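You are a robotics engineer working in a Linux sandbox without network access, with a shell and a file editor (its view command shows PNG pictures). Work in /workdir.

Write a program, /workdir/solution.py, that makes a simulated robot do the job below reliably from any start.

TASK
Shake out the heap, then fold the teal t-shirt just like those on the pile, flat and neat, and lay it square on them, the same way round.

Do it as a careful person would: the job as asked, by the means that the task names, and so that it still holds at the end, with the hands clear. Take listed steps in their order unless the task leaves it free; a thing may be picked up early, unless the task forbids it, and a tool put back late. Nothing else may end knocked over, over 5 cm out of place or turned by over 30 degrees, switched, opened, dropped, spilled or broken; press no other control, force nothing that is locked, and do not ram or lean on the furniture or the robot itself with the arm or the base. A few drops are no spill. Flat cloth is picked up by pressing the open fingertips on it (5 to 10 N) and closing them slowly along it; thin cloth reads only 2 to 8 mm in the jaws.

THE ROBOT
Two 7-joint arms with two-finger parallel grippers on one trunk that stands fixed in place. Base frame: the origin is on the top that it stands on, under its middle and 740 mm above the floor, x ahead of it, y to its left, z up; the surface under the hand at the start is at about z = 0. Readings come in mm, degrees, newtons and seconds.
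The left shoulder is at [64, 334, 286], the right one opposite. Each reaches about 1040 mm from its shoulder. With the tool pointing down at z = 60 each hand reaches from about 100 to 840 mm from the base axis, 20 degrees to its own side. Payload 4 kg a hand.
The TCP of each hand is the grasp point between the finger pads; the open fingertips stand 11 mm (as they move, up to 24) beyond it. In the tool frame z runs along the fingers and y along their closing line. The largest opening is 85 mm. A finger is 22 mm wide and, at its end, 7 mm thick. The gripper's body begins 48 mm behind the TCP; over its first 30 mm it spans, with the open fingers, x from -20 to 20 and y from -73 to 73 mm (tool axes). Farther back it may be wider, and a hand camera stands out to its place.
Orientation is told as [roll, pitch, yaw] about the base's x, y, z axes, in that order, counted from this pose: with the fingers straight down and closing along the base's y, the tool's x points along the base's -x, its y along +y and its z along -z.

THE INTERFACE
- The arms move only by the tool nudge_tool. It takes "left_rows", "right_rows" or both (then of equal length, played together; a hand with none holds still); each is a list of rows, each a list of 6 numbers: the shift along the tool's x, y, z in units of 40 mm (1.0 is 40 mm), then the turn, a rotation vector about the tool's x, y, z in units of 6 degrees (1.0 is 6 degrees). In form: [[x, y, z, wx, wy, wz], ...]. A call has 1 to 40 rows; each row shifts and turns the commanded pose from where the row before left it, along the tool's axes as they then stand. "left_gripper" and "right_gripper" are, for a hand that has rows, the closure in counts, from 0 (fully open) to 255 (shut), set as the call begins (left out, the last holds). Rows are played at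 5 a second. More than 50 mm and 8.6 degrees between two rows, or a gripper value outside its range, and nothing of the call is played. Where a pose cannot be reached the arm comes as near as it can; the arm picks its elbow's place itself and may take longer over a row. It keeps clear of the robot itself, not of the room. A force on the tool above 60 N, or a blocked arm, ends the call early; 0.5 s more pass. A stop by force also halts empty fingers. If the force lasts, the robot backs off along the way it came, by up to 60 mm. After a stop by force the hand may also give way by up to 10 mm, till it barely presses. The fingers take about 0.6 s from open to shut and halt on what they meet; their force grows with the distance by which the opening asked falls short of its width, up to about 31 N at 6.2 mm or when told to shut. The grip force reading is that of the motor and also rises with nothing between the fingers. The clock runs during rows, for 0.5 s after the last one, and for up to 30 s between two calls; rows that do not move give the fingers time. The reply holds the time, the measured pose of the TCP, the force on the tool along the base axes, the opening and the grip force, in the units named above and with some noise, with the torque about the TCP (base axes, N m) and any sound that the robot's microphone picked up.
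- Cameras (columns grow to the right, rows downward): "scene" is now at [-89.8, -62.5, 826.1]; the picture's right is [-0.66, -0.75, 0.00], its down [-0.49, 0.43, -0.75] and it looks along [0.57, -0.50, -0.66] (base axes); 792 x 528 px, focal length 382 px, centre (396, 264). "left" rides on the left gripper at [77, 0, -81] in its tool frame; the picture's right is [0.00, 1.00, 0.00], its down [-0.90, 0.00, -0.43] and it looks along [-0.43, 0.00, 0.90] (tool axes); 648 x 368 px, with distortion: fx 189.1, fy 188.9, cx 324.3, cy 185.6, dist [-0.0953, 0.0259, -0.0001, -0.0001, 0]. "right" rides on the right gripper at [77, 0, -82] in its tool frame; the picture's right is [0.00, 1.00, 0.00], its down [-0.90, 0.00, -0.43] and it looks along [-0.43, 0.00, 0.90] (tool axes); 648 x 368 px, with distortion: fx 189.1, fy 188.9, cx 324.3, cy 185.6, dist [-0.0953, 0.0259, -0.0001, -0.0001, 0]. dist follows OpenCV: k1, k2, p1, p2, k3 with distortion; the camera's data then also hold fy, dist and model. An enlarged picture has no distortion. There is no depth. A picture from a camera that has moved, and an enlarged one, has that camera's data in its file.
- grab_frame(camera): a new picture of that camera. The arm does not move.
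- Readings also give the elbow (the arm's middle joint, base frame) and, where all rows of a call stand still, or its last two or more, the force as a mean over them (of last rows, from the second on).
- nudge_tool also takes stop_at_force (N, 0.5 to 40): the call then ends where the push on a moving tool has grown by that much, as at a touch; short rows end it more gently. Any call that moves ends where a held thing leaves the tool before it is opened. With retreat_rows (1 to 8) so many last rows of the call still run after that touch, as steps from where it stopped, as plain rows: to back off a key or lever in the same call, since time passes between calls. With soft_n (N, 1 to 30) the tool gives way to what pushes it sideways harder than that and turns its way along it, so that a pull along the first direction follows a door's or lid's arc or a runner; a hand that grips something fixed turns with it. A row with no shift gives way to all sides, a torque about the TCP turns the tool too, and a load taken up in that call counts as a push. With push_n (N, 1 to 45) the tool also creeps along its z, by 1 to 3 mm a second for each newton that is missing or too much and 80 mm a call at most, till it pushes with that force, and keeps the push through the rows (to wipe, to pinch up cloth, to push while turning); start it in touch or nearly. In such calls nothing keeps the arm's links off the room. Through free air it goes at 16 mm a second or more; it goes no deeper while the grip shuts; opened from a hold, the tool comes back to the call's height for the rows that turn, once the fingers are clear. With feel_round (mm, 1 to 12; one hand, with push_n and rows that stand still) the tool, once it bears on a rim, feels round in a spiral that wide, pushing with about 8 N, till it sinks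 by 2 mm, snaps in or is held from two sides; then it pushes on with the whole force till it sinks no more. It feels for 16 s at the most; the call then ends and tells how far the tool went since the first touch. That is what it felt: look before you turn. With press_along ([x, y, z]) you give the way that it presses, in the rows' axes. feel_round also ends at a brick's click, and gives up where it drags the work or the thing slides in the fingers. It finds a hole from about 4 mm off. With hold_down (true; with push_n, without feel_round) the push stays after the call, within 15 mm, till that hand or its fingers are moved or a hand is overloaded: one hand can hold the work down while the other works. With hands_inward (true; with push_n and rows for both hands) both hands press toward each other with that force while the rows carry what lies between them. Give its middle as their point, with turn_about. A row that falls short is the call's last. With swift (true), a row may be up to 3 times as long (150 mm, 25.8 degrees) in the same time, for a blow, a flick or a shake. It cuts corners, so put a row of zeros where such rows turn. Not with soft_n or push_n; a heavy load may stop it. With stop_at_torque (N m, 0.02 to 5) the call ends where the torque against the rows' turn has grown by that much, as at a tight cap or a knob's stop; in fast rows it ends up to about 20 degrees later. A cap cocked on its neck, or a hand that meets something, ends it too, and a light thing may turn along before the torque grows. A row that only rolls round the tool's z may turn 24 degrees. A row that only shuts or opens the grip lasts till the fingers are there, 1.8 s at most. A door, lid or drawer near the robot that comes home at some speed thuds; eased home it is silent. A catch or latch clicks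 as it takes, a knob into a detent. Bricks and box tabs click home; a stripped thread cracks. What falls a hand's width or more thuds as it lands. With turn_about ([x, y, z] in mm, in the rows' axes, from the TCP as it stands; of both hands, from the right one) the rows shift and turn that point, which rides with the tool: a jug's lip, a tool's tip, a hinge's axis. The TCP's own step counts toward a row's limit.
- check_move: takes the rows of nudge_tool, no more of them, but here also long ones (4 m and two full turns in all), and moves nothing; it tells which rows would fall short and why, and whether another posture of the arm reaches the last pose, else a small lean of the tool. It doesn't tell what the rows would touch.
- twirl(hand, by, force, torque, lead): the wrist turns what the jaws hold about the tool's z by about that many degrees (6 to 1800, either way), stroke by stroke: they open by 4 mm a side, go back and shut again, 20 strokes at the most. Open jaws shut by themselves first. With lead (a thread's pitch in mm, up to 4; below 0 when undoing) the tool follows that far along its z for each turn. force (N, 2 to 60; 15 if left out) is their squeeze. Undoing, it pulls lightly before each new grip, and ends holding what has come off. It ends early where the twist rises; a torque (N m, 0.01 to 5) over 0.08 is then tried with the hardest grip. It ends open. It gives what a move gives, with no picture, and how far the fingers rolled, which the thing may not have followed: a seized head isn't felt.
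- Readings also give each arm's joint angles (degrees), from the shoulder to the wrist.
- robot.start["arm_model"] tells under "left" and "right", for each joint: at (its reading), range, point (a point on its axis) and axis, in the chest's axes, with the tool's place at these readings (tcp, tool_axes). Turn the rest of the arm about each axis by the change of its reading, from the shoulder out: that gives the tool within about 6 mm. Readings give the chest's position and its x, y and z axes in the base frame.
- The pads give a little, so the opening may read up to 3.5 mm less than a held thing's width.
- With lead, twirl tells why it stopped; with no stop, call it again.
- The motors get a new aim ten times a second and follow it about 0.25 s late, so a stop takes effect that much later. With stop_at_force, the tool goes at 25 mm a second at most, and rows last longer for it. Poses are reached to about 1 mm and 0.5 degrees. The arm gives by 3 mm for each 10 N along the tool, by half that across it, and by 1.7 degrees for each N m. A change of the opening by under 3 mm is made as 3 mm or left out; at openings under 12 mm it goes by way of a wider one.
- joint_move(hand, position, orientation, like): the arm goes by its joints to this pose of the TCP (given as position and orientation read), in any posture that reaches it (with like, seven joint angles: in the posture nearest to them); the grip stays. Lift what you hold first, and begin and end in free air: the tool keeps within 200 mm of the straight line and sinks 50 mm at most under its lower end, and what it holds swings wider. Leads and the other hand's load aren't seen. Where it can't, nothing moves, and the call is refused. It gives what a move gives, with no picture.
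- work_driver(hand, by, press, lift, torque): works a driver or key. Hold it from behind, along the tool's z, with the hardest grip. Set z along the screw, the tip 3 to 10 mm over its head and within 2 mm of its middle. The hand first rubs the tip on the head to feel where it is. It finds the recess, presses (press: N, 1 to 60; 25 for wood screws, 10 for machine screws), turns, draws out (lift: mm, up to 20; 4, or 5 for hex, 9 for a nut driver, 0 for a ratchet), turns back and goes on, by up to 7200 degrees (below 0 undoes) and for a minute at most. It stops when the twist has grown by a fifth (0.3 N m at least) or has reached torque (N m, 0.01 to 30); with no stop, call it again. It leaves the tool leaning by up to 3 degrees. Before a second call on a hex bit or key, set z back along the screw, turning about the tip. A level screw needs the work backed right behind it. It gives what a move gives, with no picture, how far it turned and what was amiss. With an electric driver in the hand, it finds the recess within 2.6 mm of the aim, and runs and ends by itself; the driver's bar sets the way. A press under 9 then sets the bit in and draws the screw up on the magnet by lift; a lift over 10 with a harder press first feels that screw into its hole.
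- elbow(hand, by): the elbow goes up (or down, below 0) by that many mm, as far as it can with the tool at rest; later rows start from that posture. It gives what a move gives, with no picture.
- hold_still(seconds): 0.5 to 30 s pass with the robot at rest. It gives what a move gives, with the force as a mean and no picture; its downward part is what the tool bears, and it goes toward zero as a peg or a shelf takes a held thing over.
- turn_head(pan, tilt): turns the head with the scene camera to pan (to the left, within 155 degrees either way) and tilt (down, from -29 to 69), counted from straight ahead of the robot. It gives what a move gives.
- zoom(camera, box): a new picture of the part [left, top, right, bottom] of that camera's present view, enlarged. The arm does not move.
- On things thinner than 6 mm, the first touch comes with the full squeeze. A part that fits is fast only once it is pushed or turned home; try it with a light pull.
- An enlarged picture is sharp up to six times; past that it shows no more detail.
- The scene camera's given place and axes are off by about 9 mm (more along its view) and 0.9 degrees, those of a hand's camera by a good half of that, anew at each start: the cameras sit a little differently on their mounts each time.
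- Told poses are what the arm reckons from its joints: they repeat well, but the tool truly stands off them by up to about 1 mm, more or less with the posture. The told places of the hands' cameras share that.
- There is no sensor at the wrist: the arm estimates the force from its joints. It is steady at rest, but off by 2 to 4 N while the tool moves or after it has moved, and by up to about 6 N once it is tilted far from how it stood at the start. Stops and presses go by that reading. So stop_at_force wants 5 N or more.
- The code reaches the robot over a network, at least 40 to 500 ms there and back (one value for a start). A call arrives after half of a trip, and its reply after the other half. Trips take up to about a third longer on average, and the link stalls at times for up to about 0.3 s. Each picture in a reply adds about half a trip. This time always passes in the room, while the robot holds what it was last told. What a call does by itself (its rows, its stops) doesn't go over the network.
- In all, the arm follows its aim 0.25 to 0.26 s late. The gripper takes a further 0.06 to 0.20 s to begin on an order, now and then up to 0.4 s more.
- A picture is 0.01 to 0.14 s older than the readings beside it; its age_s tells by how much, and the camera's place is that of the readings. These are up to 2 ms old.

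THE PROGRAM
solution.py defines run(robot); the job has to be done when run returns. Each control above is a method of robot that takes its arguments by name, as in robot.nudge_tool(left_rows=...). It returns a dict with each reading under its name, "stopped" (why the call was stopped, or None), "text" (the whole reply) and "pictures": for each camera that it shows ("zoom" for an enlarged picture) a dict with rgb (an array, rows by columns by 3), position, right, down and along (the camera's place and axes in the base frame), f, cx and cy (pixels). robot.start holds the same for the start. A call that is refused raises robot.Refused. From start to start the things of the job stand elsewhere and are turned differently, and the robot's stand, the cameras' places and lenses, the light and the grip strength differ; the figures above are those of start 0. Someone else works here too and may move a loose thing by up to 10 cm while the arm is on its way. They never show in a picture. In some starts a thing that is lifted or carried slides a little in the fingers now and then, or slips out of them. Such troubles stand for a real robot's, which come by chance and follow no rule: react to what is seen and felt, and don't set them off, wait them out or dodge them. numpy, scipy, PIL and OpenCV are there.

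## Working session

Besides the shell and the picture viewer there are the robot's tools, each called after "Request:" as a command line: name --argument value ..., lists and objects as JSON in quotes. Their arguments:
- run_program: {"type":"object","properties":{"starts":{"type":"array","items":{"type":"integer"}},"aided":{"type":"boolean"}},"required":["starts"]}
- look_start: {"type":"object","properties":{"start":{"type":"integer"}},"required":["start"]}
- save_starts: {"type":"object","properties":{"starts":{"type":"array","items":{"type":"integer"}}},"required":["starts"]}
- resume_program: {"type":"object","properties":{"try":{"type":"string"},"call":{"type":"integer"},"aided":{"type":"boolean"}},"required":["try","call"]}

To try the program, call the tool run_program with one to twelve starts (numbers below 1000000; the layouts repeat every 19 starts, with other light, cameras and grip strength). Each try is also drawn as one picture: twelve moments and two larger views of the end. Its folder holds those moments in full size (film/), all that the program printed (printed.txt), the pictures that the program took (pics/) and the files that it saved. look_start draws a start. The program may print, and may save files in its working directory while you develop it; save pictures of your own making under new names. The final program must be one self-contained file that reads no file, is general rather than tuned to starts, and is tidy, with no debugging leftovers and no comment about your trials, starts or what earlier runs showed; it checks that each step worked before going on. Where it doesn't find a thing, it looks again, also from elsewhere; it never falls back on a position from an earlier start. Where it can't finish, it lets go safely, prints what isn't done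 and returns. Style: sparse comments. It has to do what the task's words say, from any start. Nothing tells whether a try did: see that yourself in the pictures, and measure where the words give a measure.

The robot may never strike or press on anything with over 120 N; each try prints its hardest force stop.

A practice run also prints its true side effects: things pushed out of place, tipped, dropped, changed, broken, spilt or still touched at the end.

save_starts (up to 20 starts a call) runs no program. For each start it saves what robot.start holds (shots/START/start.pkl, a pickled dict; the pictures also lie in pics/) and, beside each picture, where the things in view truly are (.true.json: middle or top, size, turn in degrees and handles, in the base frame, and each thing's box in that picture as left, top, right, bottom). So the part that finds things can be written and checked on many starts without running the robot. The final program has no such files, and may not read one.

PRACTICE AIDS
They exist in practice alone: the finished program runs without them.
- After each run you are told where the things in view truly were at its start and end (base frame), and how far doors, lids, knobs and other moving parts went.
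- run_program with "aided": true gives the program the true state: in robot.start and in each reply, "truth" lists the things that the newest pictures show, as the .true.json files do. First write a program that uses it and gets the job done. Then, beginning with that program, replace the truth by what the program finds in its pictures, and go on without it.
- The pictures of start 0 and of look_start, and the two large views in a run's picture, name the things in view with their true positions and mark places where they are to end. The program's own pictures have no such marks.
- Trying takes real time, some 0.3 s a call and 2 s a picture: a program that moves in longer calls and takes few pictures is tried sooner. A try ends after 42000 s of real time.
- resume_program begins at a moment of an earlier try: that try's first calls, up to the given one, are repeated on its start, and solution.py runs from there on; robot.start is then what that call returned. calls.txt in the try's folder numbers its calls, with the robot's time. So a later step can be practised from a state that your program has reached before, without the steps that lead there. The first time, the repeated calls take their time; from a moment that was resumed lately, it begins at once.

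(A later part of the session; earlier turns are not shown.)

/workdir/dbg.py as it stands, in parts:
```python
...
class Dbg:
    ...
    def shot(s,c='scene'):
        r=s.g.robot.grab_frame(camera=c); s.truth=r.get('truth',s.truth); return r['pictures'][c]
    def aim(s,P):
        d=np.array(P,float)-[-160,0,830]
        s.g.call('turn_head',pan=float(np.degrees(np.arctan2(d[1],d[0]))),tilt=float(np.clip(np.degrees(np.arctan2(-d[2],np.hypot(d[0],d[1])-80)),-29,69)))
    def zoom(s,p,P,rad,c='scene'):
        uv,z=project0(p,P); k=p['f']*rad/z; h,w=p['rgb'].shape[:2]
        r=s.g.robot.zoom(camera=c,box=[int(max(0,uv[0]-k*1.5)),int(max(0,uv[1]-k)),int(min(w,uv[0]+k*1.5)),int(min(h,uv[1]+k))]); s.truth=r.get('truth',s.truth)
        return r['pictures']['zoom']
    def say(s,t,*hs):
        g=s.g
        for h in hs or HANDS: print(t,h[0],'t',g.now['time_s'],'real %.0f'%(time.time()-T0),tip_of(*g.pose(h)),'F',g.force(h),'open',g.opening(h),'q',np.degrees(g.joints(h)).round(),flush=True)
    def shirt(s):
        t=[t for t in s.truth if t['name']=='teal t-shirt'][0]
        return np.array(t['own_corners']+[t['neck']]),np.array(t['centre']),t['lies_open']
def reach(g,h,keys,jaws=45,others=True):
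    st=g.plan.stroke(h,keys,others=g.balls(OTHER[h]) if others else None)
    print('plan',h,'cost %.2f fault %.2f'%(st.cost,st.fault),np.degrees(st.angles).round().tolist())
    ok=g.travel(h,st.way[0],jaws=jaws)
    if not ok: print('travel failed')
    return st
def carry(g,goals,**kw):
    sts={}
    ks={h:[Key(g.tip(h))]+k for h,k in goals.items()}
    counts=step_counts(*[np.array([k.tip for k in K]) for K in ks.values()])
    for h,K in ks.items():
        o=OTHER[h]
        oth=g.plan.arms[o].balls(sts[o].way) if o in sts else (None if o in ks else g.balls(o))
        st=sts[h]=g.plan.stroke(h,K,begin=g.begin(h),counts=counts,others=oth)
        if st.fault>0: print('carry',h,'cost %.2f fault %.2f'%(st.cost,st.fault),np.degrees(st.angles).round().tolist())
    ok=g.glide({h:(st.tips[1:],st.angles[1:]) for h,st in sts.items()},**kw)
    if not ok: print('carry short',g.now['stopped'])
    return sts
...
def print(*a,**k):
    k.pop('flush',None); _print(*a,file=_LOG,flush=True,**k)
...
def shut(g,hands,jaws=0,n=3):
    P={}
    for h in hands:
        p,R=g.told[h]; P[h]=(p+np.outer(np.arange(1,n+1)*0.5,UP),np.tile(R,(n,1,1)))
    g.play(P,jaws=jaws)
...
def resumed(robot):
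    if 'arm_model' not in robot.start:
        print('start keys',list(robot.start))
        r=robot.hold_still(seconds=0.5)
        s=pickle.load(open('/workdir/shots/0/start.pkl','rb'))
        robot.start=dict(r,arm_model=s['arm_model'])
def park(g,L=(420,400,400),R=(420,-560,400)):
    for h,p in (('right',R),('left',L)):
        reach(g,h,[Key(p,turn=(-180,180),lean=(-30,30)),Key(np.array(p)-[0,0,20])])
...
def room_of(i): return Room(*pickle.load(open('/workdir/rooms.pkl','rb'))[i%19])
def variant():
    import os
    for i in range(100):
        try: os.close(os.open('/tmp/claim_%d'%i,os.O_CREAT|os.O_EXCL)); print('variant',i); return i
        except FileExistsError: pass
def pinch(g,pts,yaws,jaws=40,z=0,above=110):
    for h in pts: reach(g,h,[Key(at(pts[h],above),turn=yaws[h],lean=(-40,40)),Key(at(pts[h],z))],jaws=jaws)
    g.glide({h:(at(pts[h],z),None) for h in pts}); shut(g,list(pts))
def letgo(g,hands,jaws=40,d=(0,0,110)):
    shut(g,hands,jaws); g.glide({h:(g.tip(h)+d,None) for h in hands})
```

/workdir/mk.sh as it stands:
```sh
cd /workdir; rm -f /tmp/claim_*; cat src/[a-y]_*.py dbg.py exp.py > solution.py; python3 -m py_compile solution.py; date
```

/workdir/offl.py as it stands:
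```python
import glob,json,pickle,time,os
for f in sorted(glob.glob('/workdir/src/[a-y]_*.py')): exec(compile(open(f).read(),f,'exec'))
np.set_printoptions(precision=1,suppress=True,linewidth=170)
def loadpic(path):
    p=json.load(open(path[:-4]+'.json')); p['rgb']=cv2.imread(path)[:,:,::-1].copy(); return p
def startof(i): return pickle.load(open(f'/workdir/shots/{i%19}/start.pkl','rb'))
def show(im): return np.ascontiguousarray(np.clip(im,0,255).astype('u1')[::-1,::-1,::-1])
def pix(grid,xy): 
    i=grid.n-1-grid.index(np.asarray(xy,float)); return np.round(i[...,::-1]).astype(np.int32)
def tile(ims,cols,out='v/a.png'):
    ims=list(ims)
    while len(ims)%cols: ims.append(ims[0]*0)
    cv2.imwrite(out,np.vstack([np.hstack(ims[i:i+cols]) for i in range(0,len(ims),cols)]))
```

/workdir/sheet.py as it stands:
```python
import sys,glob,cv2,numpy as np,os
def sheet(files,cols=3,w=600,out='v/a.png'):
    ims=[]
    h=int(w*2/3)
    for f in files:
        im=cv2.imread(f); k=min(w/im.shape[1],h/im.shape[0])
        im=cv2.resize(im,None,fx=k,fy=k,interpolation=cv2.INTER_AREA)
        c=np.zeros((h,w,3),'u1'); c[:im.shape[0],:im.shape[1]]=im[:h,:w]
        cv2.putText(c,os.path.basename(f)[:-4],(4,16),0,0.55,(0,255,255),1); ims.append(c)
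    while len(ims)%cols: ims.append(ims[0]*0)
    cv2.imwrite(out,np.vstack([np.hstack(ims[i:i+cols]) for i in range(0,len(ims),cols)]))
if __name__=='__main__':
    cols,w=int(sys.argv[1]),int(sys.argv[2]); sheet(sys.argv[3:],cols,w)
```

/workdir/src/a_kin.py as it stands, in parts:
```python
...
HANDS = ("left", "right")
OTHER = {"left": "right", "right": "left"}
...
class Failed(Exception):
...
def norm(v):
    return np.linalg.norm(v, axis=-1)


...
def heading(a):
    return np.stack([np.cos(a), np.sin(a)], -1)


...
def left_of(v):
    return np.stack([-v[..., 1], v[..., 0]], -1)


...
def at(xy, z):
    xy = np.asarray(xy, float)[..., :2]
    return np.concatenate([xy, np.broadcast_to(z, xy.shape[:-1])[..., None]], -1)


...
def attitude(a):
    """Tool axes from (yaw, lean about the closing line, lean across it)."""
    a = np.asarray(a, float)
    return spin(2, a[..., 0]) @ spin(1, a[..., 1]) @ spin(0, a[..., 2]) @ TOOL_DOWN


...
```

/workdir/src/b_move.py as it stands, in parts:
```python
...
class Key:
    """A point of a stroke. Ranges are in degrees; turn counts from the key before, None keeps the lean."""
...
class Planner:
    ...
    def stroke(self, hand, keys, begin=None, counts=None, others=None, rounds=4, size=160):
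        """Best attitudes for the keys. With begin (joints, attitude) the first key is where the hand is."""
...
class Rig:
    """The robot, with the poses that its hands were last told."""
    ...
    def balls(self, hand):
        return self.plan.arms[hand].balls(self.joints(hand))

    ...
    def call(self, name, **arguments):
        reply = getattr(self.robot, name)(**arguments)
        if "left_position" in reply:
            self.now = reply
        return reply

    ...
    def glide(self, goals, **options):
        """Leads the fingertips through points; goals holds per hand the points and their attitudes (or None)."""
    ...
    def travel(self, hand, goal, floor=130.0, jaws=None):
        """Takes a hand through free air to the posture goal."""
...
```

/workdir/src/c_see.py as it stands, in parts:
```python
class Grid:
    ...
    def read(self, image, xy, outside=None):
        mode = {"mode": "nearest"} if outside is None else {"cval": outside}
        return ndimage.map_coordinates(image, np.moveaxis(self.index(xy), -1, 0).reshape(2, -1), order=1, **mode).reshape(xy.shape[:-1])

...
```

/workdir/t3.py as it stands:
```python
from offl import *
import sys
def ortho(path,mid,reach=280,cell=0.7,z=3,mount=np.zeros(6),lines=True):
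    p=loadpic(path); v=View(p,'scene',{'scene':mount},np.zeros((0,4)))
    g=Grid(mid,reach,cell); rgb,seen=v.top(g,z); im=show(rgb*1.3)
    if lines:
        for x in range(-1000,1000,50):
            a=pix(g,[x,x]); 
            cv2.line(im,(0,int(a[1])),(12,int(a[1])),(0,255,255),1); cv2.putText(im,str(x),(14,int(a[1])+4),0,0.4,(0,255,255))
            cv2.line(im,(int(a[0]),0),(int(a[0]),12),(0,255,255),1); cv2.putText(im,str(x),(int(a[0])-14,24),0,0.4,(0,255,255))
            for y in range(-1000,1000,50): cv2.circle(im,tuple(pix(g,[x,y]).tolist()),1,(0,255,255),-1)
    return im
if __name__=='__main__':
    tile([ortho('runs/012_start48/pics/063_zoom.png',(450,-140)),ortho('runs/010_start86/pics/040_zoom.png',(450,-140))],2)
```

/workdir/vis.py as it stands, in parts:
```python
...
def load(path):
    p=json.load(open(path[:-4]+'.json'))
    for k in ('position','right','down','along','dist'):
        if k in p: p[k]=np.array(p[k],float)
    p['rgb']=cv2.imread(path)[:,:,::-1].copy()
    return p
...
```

View /workdir/v/a.png

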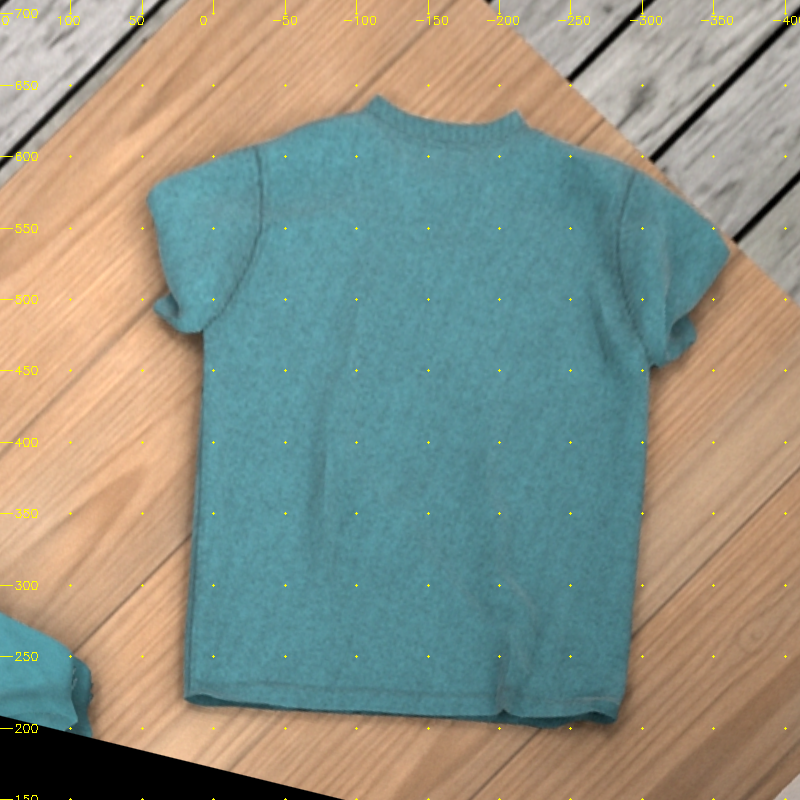

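```bash
cd /workdir && cat >> dbg.py <<'E'
def arc(a,b,hf=0.85,n=6,zend=10):
    a,b=np.array(a,float),np.array(b,float); r=norm(b-a)/2
    return [at(a+(b-a)*(1-np.cos(t))/2,hf*r*np.sin(t)+zend*t/np.pi) for t in np.linspace(0,np.pi,n+1)[1:]]
E
cat > exp.py <<'E'
def run(robot):
    resumed(robot); V=variant()
    g=Rig(robot); d=Dbg(g); g.plan.room=room_of(10)
    T=dict(turn=(-3,3),lean=(-60,60),roll=(-5,5))
    o=np.array([218.,-131]); u=heading(np.radians(-4.5)); v=left_of(u)
    P=lambda a,b:o+a*u+b*v
    for s,far,near,sl in ((1,'left','right',(325,192)),(-1,'right','left',(320,180))):
        A={far:P(sl[0],s*sl[1]),near:P(22,s*145)}
        B={far:P(sl[0],s*(190-sl[1])),near:P(22,s*45)}
        pinch(g,A,{h:-4.5 for h in HANDS},jaws=36); d.say('shut')
        carry(g,{h:[Key(q,**T) for q in arc(A[h],B[h])] for h in HANDS},speed=130)
        p=d.shot(); d.zoom(p,[430,-130,0],280)
        letgo(g,HANDS,25,at(-s*v*15,100))
        park(g,R=(520,-500,400))
        p=d.shot(); d.zoom(p,[430,-130,0],280); print(d.shirt())
        g.call('hold_still',seconds=1); d.say('still','right')
E
sh mk.sh
```

```text
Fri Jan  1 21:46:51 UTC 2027
```

Request:
resume_program --try "015_start48" --call 79 --aided true

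```text
start 48: the program ran to its end; ended at 258 s after 33 calls; force stops 0; side effects: none; picture: runs/016_start48/film.png
truly, at the start (base frame, mm): teal t-shirt middle [485.0, -241.0, 32.0], its own corners (two of the hem, then the upper outer ends) [[545.0, -188.0, 1.0], [492.0, -239.0, 1.0], [387.0, -190.0, 1.0], [574.0, -269.0, 1.0]], the middle of its top edge [403.0, -271.0, 5.0], 20% lying open
truly, at the end (base frame, mm): teal t-shirt middle [437.0, -154.0, 8.0], its own corners (two of the hem, then the upper outer ends) [[226.0, -288.0, 4.0], [214.0, -121.0, 16.0], [571.0, -134.0, 9.0], [560.0, -172.0, 29.0]], the middle of its top edge [634.0, -155.0, 2.0], 54% lying open
```

```bash
cd /workdir; grep -v '^plan.*fault 0.00' runs/016_*/log.txt | cut -c1-200; grep hold runs/016_*/calls.txt; python3 sheet.py 2 790 runs/016_*/pics/*zoom.png
```

```text
variant 0
shut l t 200.0 real 96 [558.5  34.7   4. ] F [-0.1  0.3  2.3] open 2.5 q [ 36.  53.   9.  78.  -9.  49. -20.]
shut r t 200.0 real 96 [252.3  11.3   2.2] F [ 1.  -0.9  2.4] open 3.1 q [ 59.  38.  -2. 117.   3.  26. 112.]
(array([[ 202., -269.,    9.],
       [ 217., -110.,   16.],
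       [ 573., -135.,   10.],
       [ 547., -332.,   14.],
       [ 636., -152.,    2.]]), array([ 437., -168.,    7.]), 0.69)
still r t 222.0 real 183 [ 519.8 -500.   400. ] F [ 0.4 -0.5 -2.3] open 45.3 q [-20.  26.  -0.  52.   0. 102.  54.]
shut l t 235.5 real 233 [ 228.7 -276.5    1.3] F [0.7 1.6 1.7] open 0.0 q [ 65.  66.  -6.  50.  -9.  72. 120.]
shut r t 235.5 real 233 [ 527.  -333.7    3.4] F [ 1.8 -0.5  2.4] open 4.3 q [  2.  42.   4. 103.  -5.  34.   1.]
(array([[ 226., -288.,    4.],
       [ 214., -121.,   16.],
       [ 571., -134.,    9.],
       [ 560., -172.,   29.],
       [ 634., -155.,    2.]]), array([ 437., -154.,    8.]), 0.54)
still r t 258.1 real 345 [ 520.1 -500.   399.8] F [-1.2  2.4 -2.3] open 45.3 q [-15.  26.  11.  52.  -5. 103.  24.]
30 63.4 s hold_still
47 108.9 s hold_still
66 151.9 s hold_still
79 184.1 s hold_still
96 222.0 s hold_still
112 258.1 s hold_still
```

View /workdir/v/a.png

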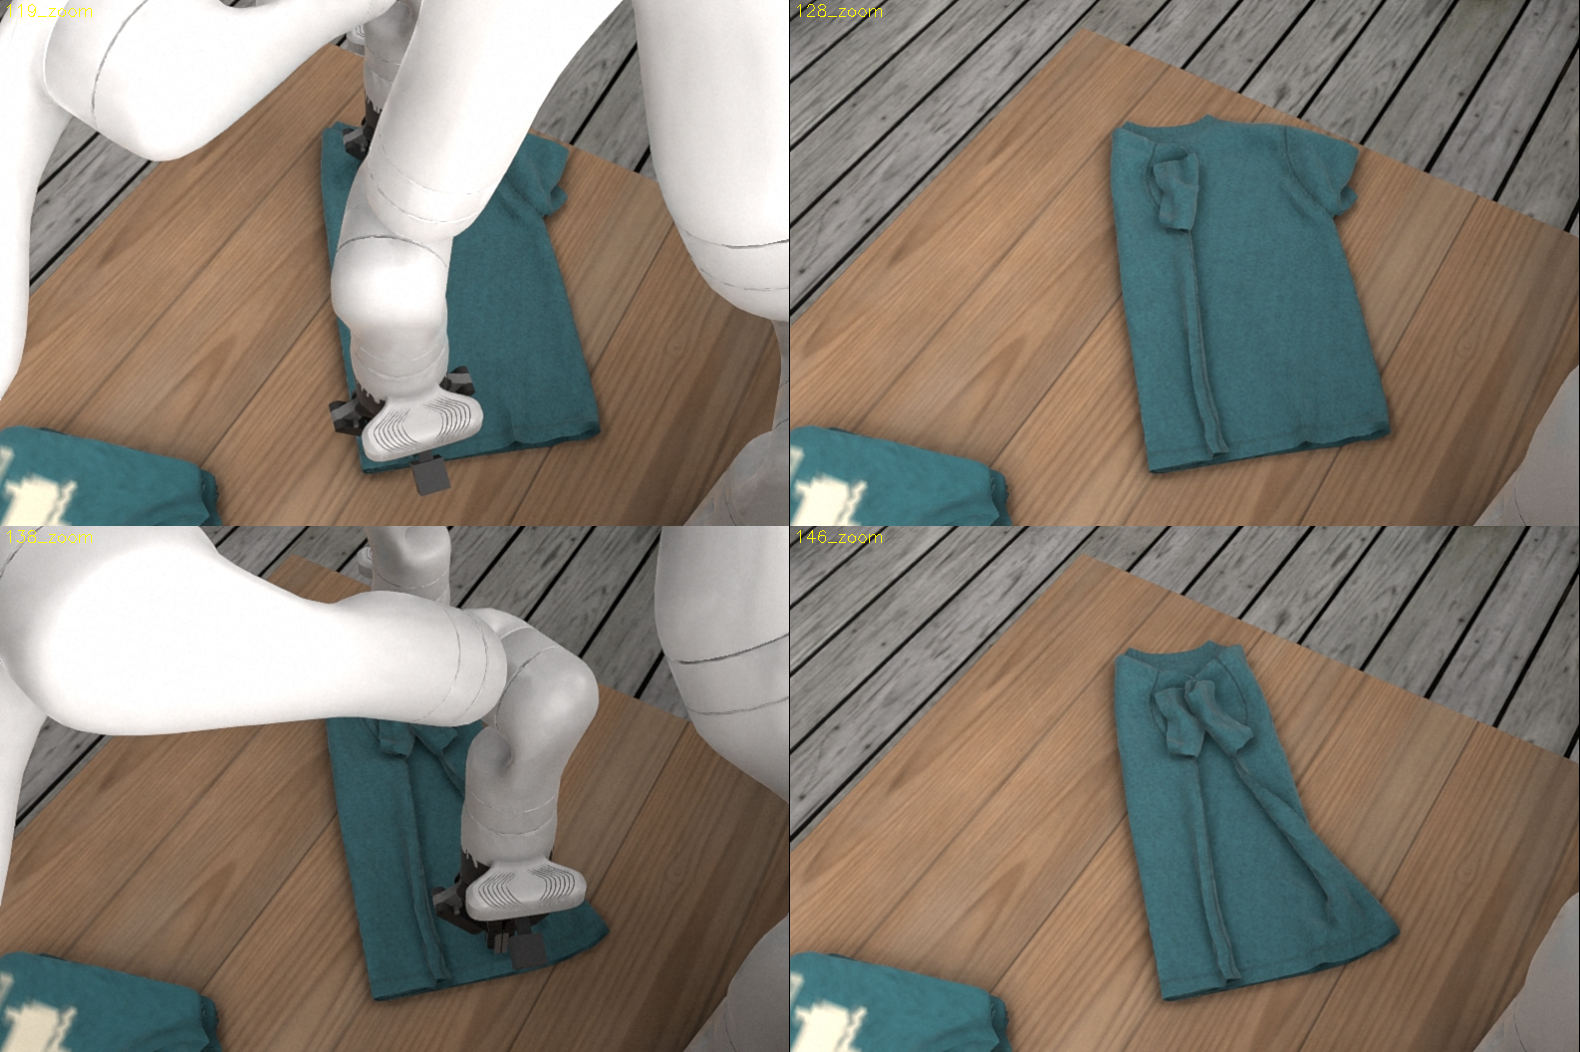

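```bash
cd /workdir && python3 -c "
from t3 import *
tile([ortho('runs/016_start48/pics/128_zoom.png',(430,-130),z=6),ortho('runs/016_start48/pics/146_zoom.png',(430,-130),z=6)],2)"; grep -h -o '"name": "folded[^}]*' shots/10/pics/*true.json | head -3; python3 - <<'E'
import json,glob
for f in glob.glob('/workdir/runs/016_start48/pics/*true*'): print(f)
E
```

```text
(no output)
```

View /workdir/v/a.png

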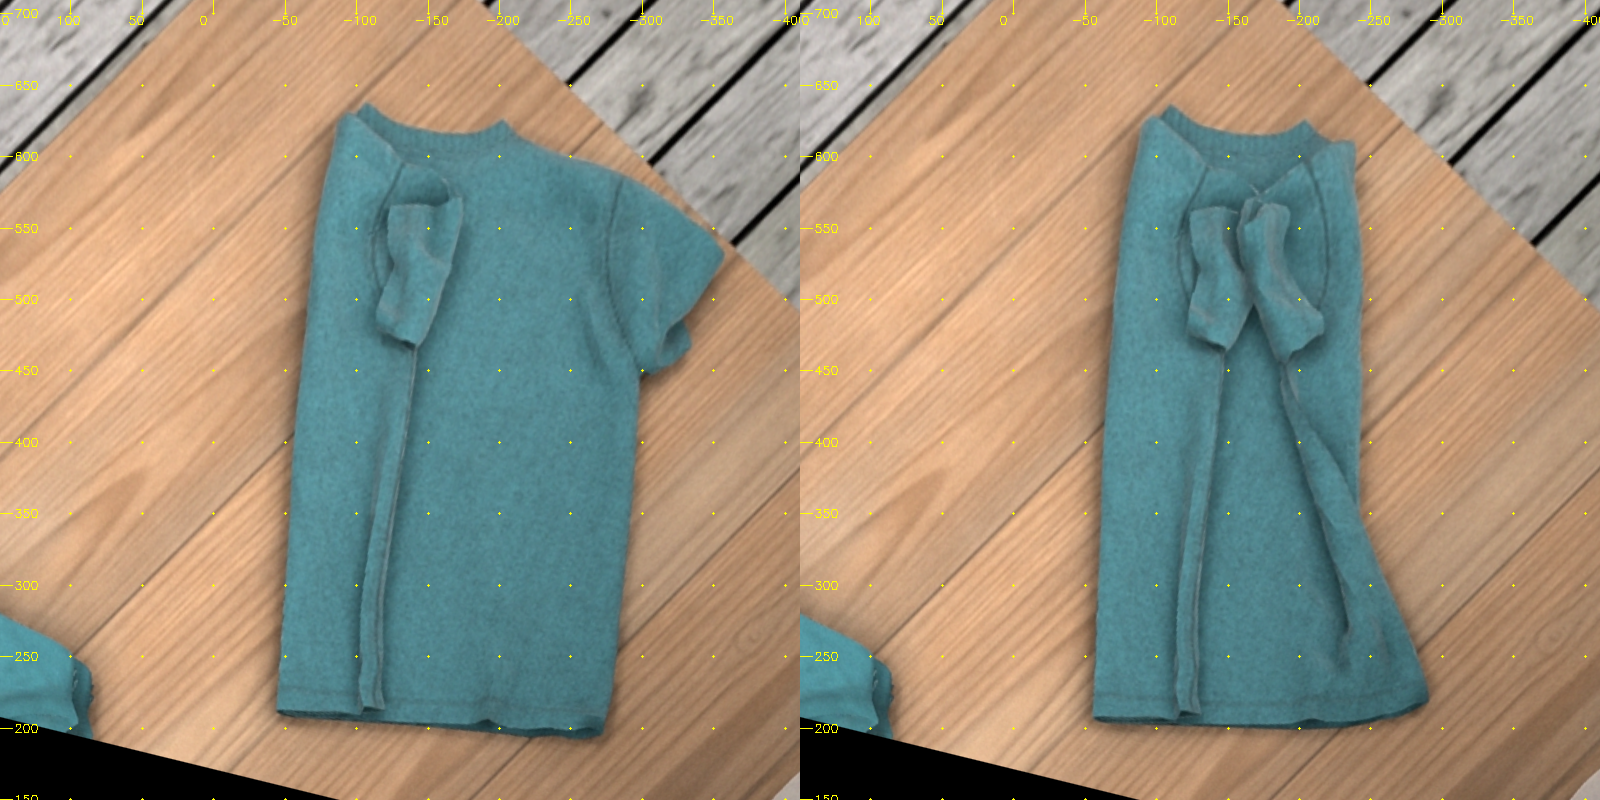

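```bash
cd /workdir && cat > exp.py <<'E'
def run(robot):
    resumed(robot); V=variant()
    g=Rig(robot); d=Dbg(g); g.plan.room=room_of(10)
    T=dict(turn=(-3,3),lean=(-60,60),roll=(-5,5))
    A=np.array([240.,-276]); B=np.array([232.,-205])
    pinch(g,{'left':A},{'left':10},jaws=40); d.say('shut','left')
    carry(g,{'left':[Key(q,**T) for q in arc(A,B)]},speed=130)
    letgo(g,['left'],25,(0,15,100))
    park(g,R=(520,-500,400))
    p=d.shot(); d.zoom(p,[430,-130,0],280); print(d.shirt())
    g.call('hold_still',seconds=1)
    u=heading(np.radians(-2))
    A={'left':np.array([222.,-85]),'right':np.array([218.,-205])}
    sts={}
    for h,s in (('left',1),('right',-1)):
        R=attitude(np.radians([90*s-2,20,0]))
        st=g.plan.stroke(h,[Key(at(A[h],110),turn=88,lean=(18*s,25*s)),Key(at(A[h],0))],others=g.balls(OTHER[h]))
        print(h,st.cost,st.fault,np.degrees(st.angles)); g.travel(h,st.way[0],jaws=40)
    g.glide({h:(at(A[h],0),None) for h in HANDS}); shut(g,HANDS); d.say('shut')
    T=dict(turn=(-1,1),roll=(-5,5))
    carry(g,{h:[Key(q,**T) for q in arc(A[h],A[h]+u*360,hf=0.8,zend=20)] for h in HANDS},speed=180); d.say('over')
    letgo(g,HANDS,25,at(u*15,100))
    park(g,R=(520,-500,400))
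    p=d.shot(); d.zoom(p,[430,-130,0],280); print(d.shirt()); print([t for t in d.truth if 'folded' in t['name']])
    g.call('hold_still',seconds=1); d.say('still','right')
E
sh mk.sh
```

```text
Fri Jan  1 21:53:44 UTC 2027
```

Request:
resume_program --try "016_start48" --call 112 --aided true

```text
start 48: the program ran to its end; ended at 313 s after 25 calls; force stops 0; side effects: none; picture: runs/017_start48/film.png
truly, at the start (base frame, mm): teal t-shirt middle [485.0, -241.0, 32.0], its own corners (two of the hem, then the upper outer ends) [[545.0, -188.0, 1.0], [492.0, -239.0, 1.0], [387.0, -190.0, 1.0], [574.0, -269.0, 1.0]], the middle of its top edge [403.0, -271.0, 5.0], 20% lying open
truly, at the end (base frame, mm): teal t-shirt middle [436.0, -154.0, 8.0], its own corners (two of the hem, then the upper outer ends) [[217.0, -210.0, 21.0], [215.0, -128.0, 16.0], [571.0, -134.0, 9.0], [557.0, -171.0, 28.0]], the middle of its top edge [634.0, -155.0, 2.0], 51% lying open
```

```bash
cd /workdir; grep -v '^plan.*fault 0.00' runs/017_*/log.txt | cut -c1-420; grep hold runs/017_*/calls.txt | tail -2; python3 -c "
from t3 import *
tile([ortho(f,(430,-130),z=z) for f,z in zip(sorted(glob.glob('runs/017_start48/pics/*_zoom.png')),(6,12))],2)"
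```

```text
variant 0
shut l t 271.8 real 237 [ 240.1 -276.7    1.5] F [-1.1  0.9  2.4] open 2.5 q [ 69.  60.  -3.  60.  -3.  60. 100.]
(array([[ 217., -210.,   21.],
       [ 215., -128.,   16.],
       [ 571., -134.,    9.],
       [ 557., -171.,   28.],
       [ 634., -155.,    2.]]), array([ 436., -154.,    8.]), 0.51)
left 0.11870993288172775 0.0 [[88. 18.  0.]
 [88. 18.  0.]]
right 175.02442445426263 16.53765858275495 [[ 88. -18.   0.]
 [ 88. -18.   0.]]
shut l t 298.4 real 286 [222.1 -85.1 101.7] F [-1.3  2.  -2.1] open 0.0 q [ 45.  25. -22. 120.   3.  21.  25.]
shut r t 298.4 real 286 [ 504.3 -465.2  366.1] F [ 1.2 -1.7 -3.2] open 0.0 q [-52.  38. -77.  64.  38. 103. -38.]
carry right cost 143.94 fault 13.25 [[154.0, 0.0, 0.0], [153.0, 0.0, 5.0], [153.0, 0.0, 5.0], [154.0, 0.0, 5.0], [154.0, 0.0, 2.0], [154.0, 0.0, 1.0], [154.0, 0.0, 1.0]]
carry short stopped in row 3 (right hand): the arm was blocked; the commanded pose is now the measured one
over l t 300.9 real 289 [223.7 -85.7  99.6] F [-1.5  0.  -0.9] open 0.0 q [ 45.  25. -22. 120.   3.  21.  26.]
over r t 300.9 real 289 [ 493.3 -434.   341.6] F [-0.8 -0.7 -2.1] open 0.0 q [-52.  36. -78.  72.  36.  98. -43.]
travel failed
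(array([[ 217., -210.,   21.],
       [ 215., -128.,   16.],
       [ 571., -134.,    9.],
       [ 557., -171.,   28.],
       [ 634., -155.,    2.]]), array([ 436., -154.,    8.]), 0.51)
[]
still r t 313.1 real 298 [ 508.  -434.5  443.4] F [ 1.  -1.  -2.3] open 24.8 q [-39.  34. -70.  46.  36. 116. -35.]
126 288.1 s hold_still
137 313.1 s hold_still
```

View /workdir/v/a.png

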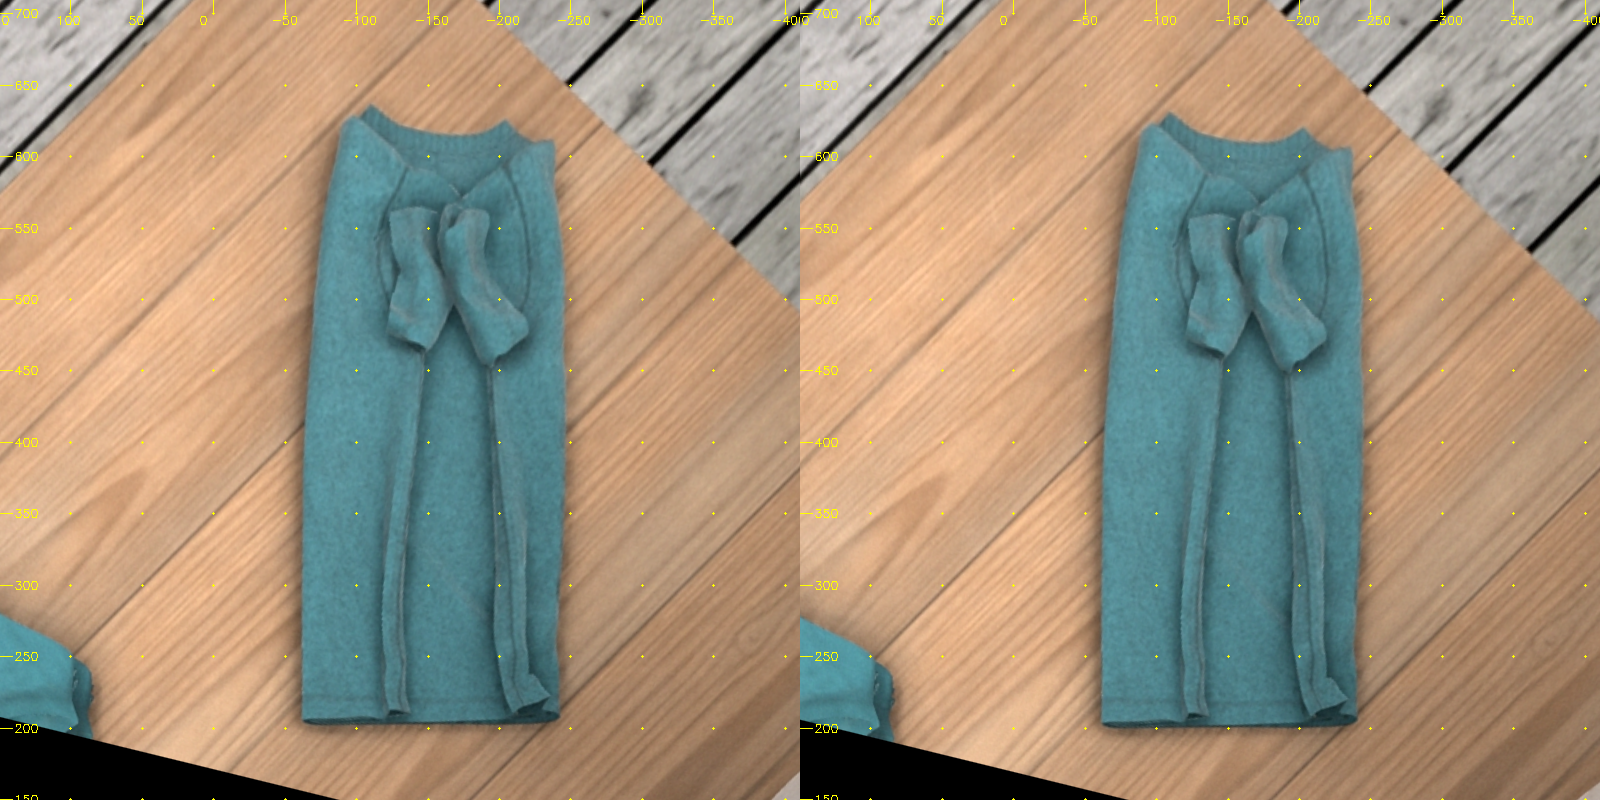

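```bash
cd /workdir && python3 - <<'E'
s=open('dbg.py').read()
s=s.replace("    ok=g.travel(h,st.way[0],jaws=jaws)\n    if not ok: print('travel failed')","    if st.fault>1.5: raise Failed('fault')\n    ok=g.travel(h,st.way[0],jaws=jaws)\n    if not ok: raise Failed('travel')")
s=s.replace("    ok=g.glide({h:(st.tips[1:]","    if max(st.fault for st in sts.values())>2: raise Failed('carry fault')\n    ok=g.glide({h:(st.tips[1:]")
open('dbg.py','w').write(s)
E
cat > exp.py <<'E'
def run(robot):
    resumed(robot); V=variant()
    g=Rig(robot); d=Dbg(g); g.plan.room=room_of(10)
    u=heading(np.radians(-2))
    A=np.array([214.,-158])
    pinch(g,{'left':A},{'left':88},jaws=40); d.say('shut','left')
    T=dict(turn=(-1,1),roll=(-5,5))
    K=[Key(q,**T) for q in arc(A,A+u*365,hf=0.8,zend=22)]
    carry(g,{'left':K[:3]},speed=180); d.shot('left'); p=d.shot(); d.zoom(p,[430,-150,50],200)
    carry(g,{'left':K[3:]},speed=180); d.say('over','left')
    letgo(g,['left'],25,at(u*25,100))
    park(g,R=(520,-500,400))
    p=d.shot(); d.zoom(p,[500,-150,0],200); print(d.shirt()); print([t for t in d.truth if 'teal' in t['name']])
    d.aim([250,200,0]); p=d.shot(); print([t for t in d.truth if 'folded' in t['name']])
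    g.call('hold_still',seconds=1); d.say('still','right')
E
sh mk.sh
```

```text
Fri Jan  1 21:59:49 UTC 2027
```

Request:
resume_program --try "017_start48" --call 126 --aided true

```text
start 48: the program ran to its end; ended at 319 s after 19 calls; force stops 0; side effects: none; picture: runs/018_start48/film.png
truly, at the start (base frame, mm): teal t-shirt middle [485.0, -241.0, 32.0], its own corners (two of the hem, then the upper outer ends) [[545.0, -188.0, 1.0], [492.0, -239.0, 1.0], [387.0, -190.0, 1.0], [574.0, -269.0, 1.0]], the middle of its top edge [403.0, -271.0, 5.0], 20% lying open
truly, at the end (base frame, mm): teal t-shirt middle [485.0, -161.0, 16.0], its own corners (two of the hem, then the upper outer ends) [[464.0, -163.0, 35.0], [531.0, -180.0, 42.0], [557.0, -133.0, 9.0], [545.0, -169.0, 23.0]], the middle of its top edge [620.0, -152.0, 2.0], 29% lying open
```

```bash
cd /workdir; grep -v '^plan.*fault 0.00' runs/018_*/log.txt | cut -c1-720; grep hold runs/018_*/calls.txt | tail -1; python3 sheet.py 2 790 runs/018_*/pics/*{left,zoom}.png $(ls runs/018_*/pics/*scene.png | tail -1)
```

```text
variant 0
shut l t 297.7 real 93 [ 213.1 -157.6    2.2] F [0.2 1.3 0.1] open 2.5 q [  74.   47.    3.   92.   -2.   41. -159.]
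over l t 303.9 real 145 [ 578.8 -172.1   23.8] F [-1.7  2.   0.1] open 2.5 q [  47.   71.    6.   31.   -2.   75. -132.]
(array([[ 464., -163.,   35.],
       [ 531., -180.,   42.],
       [ 557., -133.,    9.],
       [ 545., -169.,   23.],
       [ 620., -152.,    2.]]), array([ 485., -161.,   16.]), 0.29)
[{'name': 'teal t-shirt', 'centre': [485.0, -161.0, 16.0], 'corners': [[623.0, -85.0, 5.0], [407.0, -64.0, 15.0], [392.0, -245.0, 16.0], [604.0, -233.0, 14.0]], 'top_z': 64.0, 'own_corners': [[464.0, -163.0, 35.0], [531.0, -180.0, 42.0], [557.0, -133.0, 9.0], [545.0, -169.0, 23.0]], 'lies_open': 0.29, 'neck': [620.0, -152.0, 2.0]}]
[]
still r t 318.8 real 181 [ 520.6 -500.   400.3] F [-0.7  0.3 -4.1] open 45.3 q [-22.  26.  -5.  51.   3. 103.  23.]
145 318.8 s hold_still
```

View /workdir/v/a.png

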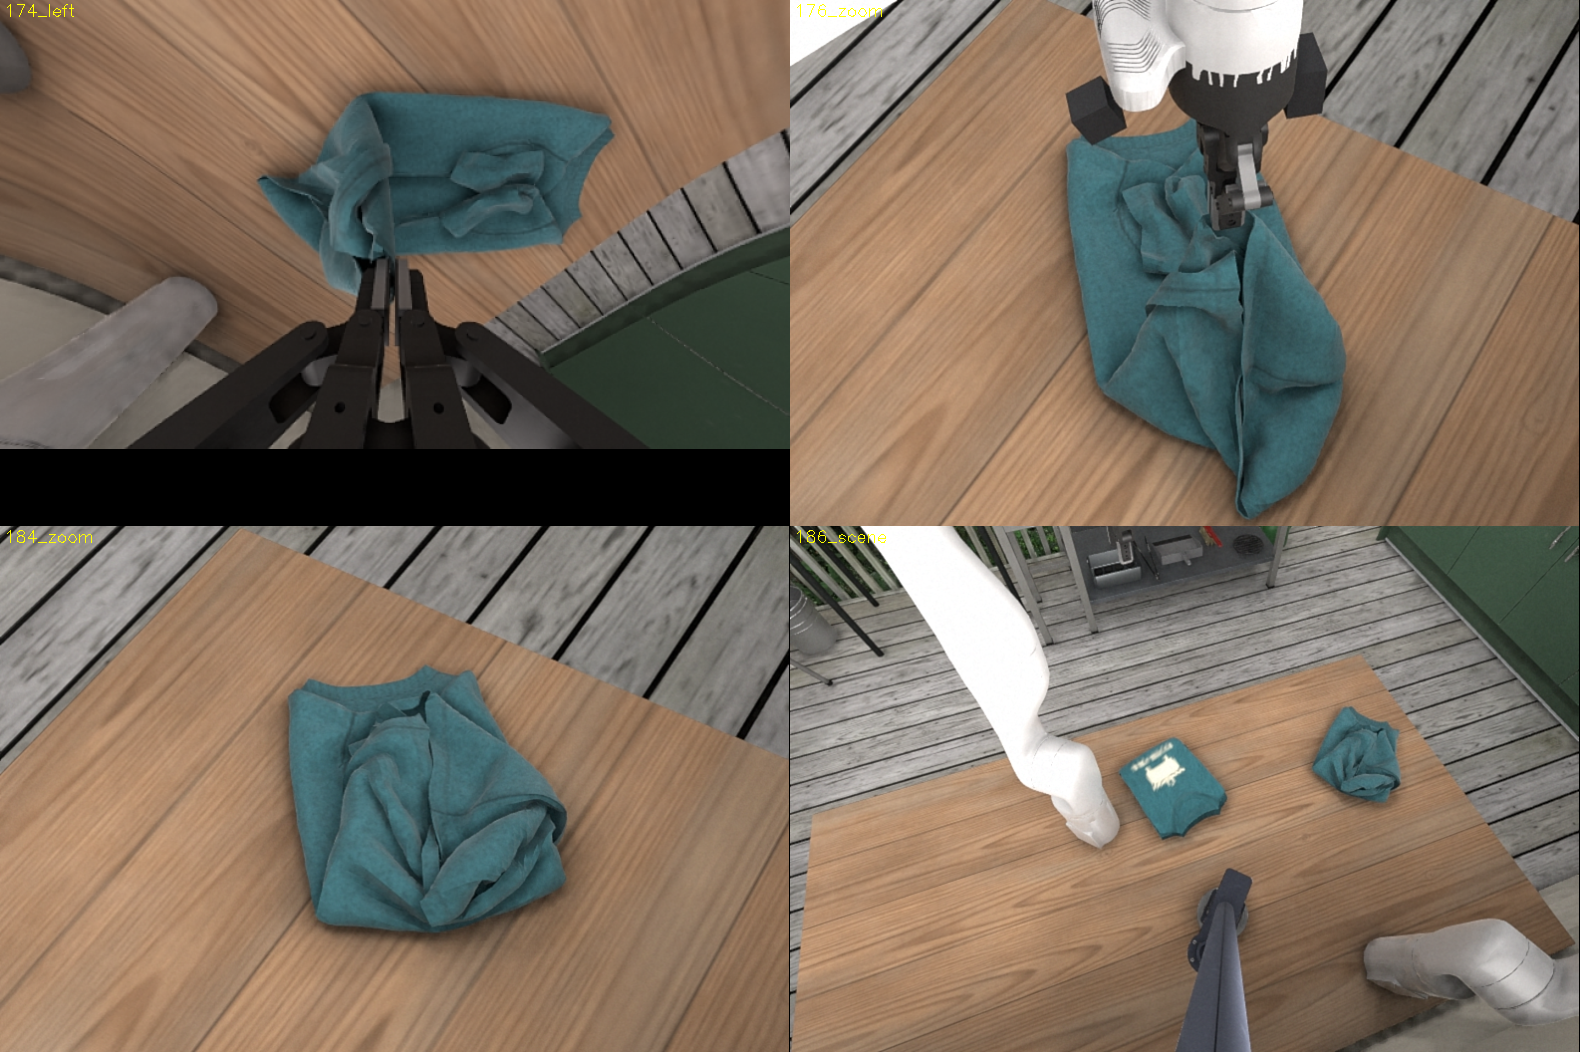

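```bash
cd /workdir && cat > exp.py <<'E'
def run(robot):
    resumed(robot); V=variant()
    g=Rig(robot); d=Dbg(g); g.plan.room=room_of(10)
    u=heading(np.radians(-2))
    A={'left':np.array([215.,-84]),'right':np.array([214.,-218])}
    reach(g,'right',[Key(at(A['right'],110),turn=88,lean=(0,8)),Key(at(A['right'],0))],jaws=40)
    reach(g,'left',[Key(at(A['left'],110),turn=88,lean=(22,30)),Key(at(A['left'],0))],jaws=40)
    g.glide({h:(at(A[h],0),None) for h in HANDS}); shut(g,HANDS); d.say('shut')
    T=dict(turn=(-1,1),roll=(-5,5))
    K={h:[Key(q,**T) for q in arc(A[h],A[h]+u*368,hf=0.8,zend=22)] for h in HANDS}
    carry(g,K,speed=180); d.say('over')
    letgo(g,HANDS,25,at(u*25,100))
    park(g,R=(520,-500,400))
    p=d.shot(); d.zoom(p,[500,-150,0],200); print([t for t in d.truth if 'teal' in t['name']])
    g.call('hold_still',seconds=1); d.say('still','right')
E
sh mk.sh; python3 -c "
import pickle,numpy as np
s=pickle.load(open('shots/0/start.pkl','rb'))
for h in ('left','right'): print(s['arm_model'][h]['range'])"
```

```text
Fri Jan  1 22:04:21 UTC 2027
[[-175.0, 175.0], [-126.0, 126.0], [-175.0, 175.0], [2.0, 145.0], [-175.0, 175.0], [-117.0, 117.0], [-175.0, 175.0]]
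[[-175.0, 175.0], [-126.0, 126.0], [-175.0, 175.0], [2.0, 145.0], [-175.0, 175.0], [-117.0, 117.0], [-175.0, 175.0]]
```

Request:
resume_program --try "017_start48" --call 126 --aided true

```text
start 48: the program crashed; ended at 288 s after 0 calls; force stops 0; side effects: none; picture: runs/019_start48/film.png
truly, at the start (base frame, mm): teal t-shirt middle [485.0, -241.0, 32.0], its own corners (two of the hem, then the upper outer ends) [[545.0, -188.0, 1.0], [492.0, -239.0, 1.0], [387.0, -190.0, 1.0], [574.0, -269.0, 1.0]], the middle of its top edge [403.0, -271.0, 5.0], 20% lying open
truly, at the end (base frame, mm): teal t-shirt middle [436.0, -154.0, 8.0], its own corners (two of the hem, then the upper outer ends) [[217.0, -210.0, 21.0], [215.0, -128.0, 16.0], [571.0, -134.0, 9.0], [557.0, -171.0, 28.0]], the middle of its top edge [634.0, -155.0, 2.0], 51% lying open
Traceback (most recent call last):
  File "solution.py", line 749, in run
    reach(g,'right',[Key(at(A['right'],110),turn=88,lean=(0,8)),Key(at(A['right'],0))],jaws=40)
    ~~~~~^^^^^^^^^^^^^^^^^^^^^^^^^^^^^^^^^^^^^^^^^^^^^^^^^^^^^^^^^^^^^^^^^^^^^^^^^^^^^^^^^^^^^^
  File "solution.py", line 689, in reach
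    if st.fault>1.5: raise Failed('fault')
                     ^^^^^^^^^^^^^^^^^^^^^
<run_path>.Failed: fault
```

```bash
cd /workdir; cat runs/019_*/log.txt | cut -c1-420; grep hold runs/019_*/calls.txt | tail -1; python3 -c "
from t3 import *
f=sorted(glob.glob('runs/019_start48/pics/*_zoom.png'))[-1]
tile([ortho(f,(500,-150),185,0.7,z=15),cv2.imread(f)[:,130:658]],2)"
```

```text
variant 0
plan right cost 45.45 fault 4.04 [[268.0, -8.0, 0.0], [268.0, -8.0, 0.0]]
126 288.1 s hold_stillTraceback (most recent call last):
  File "<string>", line 3, in <module>
    f=sorted(glob.glob('runs/019_start48/pics/*_zoom.png'))[-1]
      ~~~~~~~~~~~~~~~~~~~~~~~~~~~~~~~~~~~~~~~~~~~~~~~~~~~~~^^^^
IndexError: list index out of range
```

View /workdir/v/a.png

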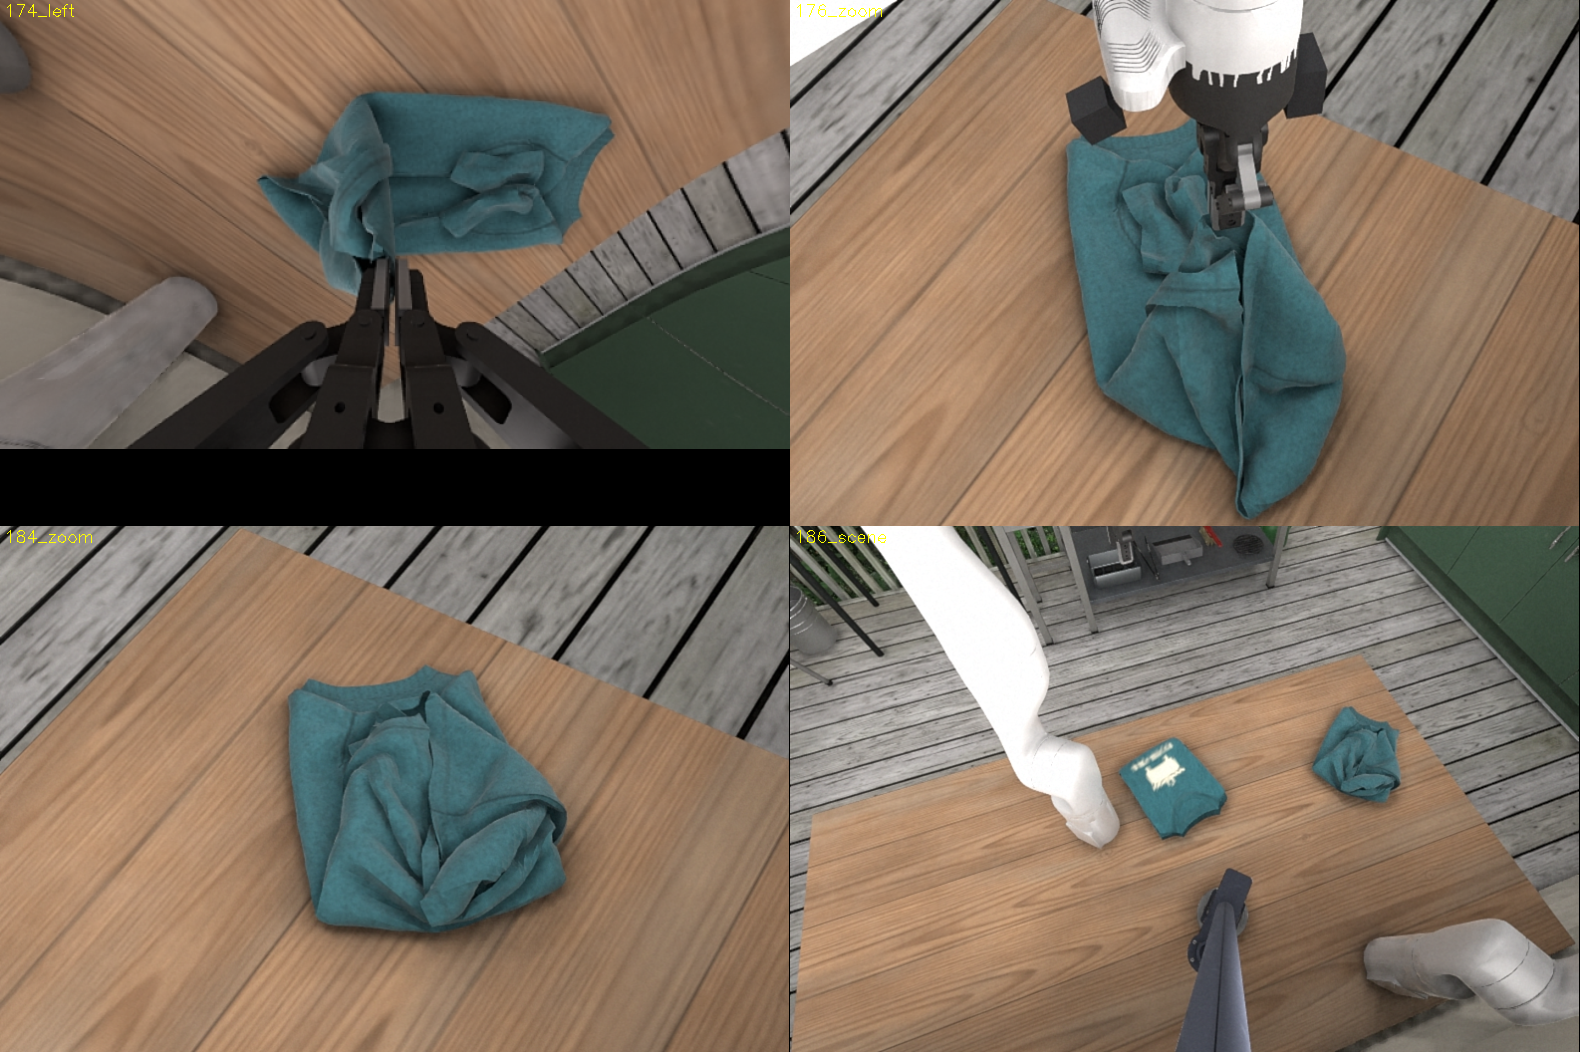

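```bash
cd /workdir && sed -i 's#rm -f /tmp/claim_\*;#rm -f /tmp/claim_* v/a.png;#' mk.sh && sed -i "s/turn=88,lean=(0,8))/turn=88,lean=(0,15),roll=(-14,14))/; s/lean=(22,30)/lean=(30,40)/; s/roll=(-5,5))/roll=(-14,14))/" exp.py && sh mk.sh
```

```text
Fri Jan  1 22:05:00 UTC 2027
```

Request:
resume_program --try "017_start48" --call 126 --aided true

```text
start 48: the program ran to its end; ended at 330 s after 16 calls; force stops 0; side effects: none; picture: runs/020_start48/film.png
truly, at the start (base frame, mm): teal t-shirt middle [485.0, -241.0, 32.0], its own corners (two of the hem, then the upper outer ends) [[545.0, -188.0, 1.0], [492.0, -239.0, 1.0], [387.0, -190.0, 1.0], [574.0, -269.0, 1.0]], the middle of its top edge [403.0, -271.0, 5.0], 20% lying open
truly, at the end (base frame, mm): teal t-shirt middle [504.0, -157.0, 14.0], its own corners (two of the hem, then the upper outer ends) [[598.0, -219.0, 20.0], [607.0, -142.0, 11.0], [557.0, -133.0, 9.0], [545.0, -169.0, 26.0]], the middle of its top edge [620.0, -153.0, 2.0], 28% lying open
```

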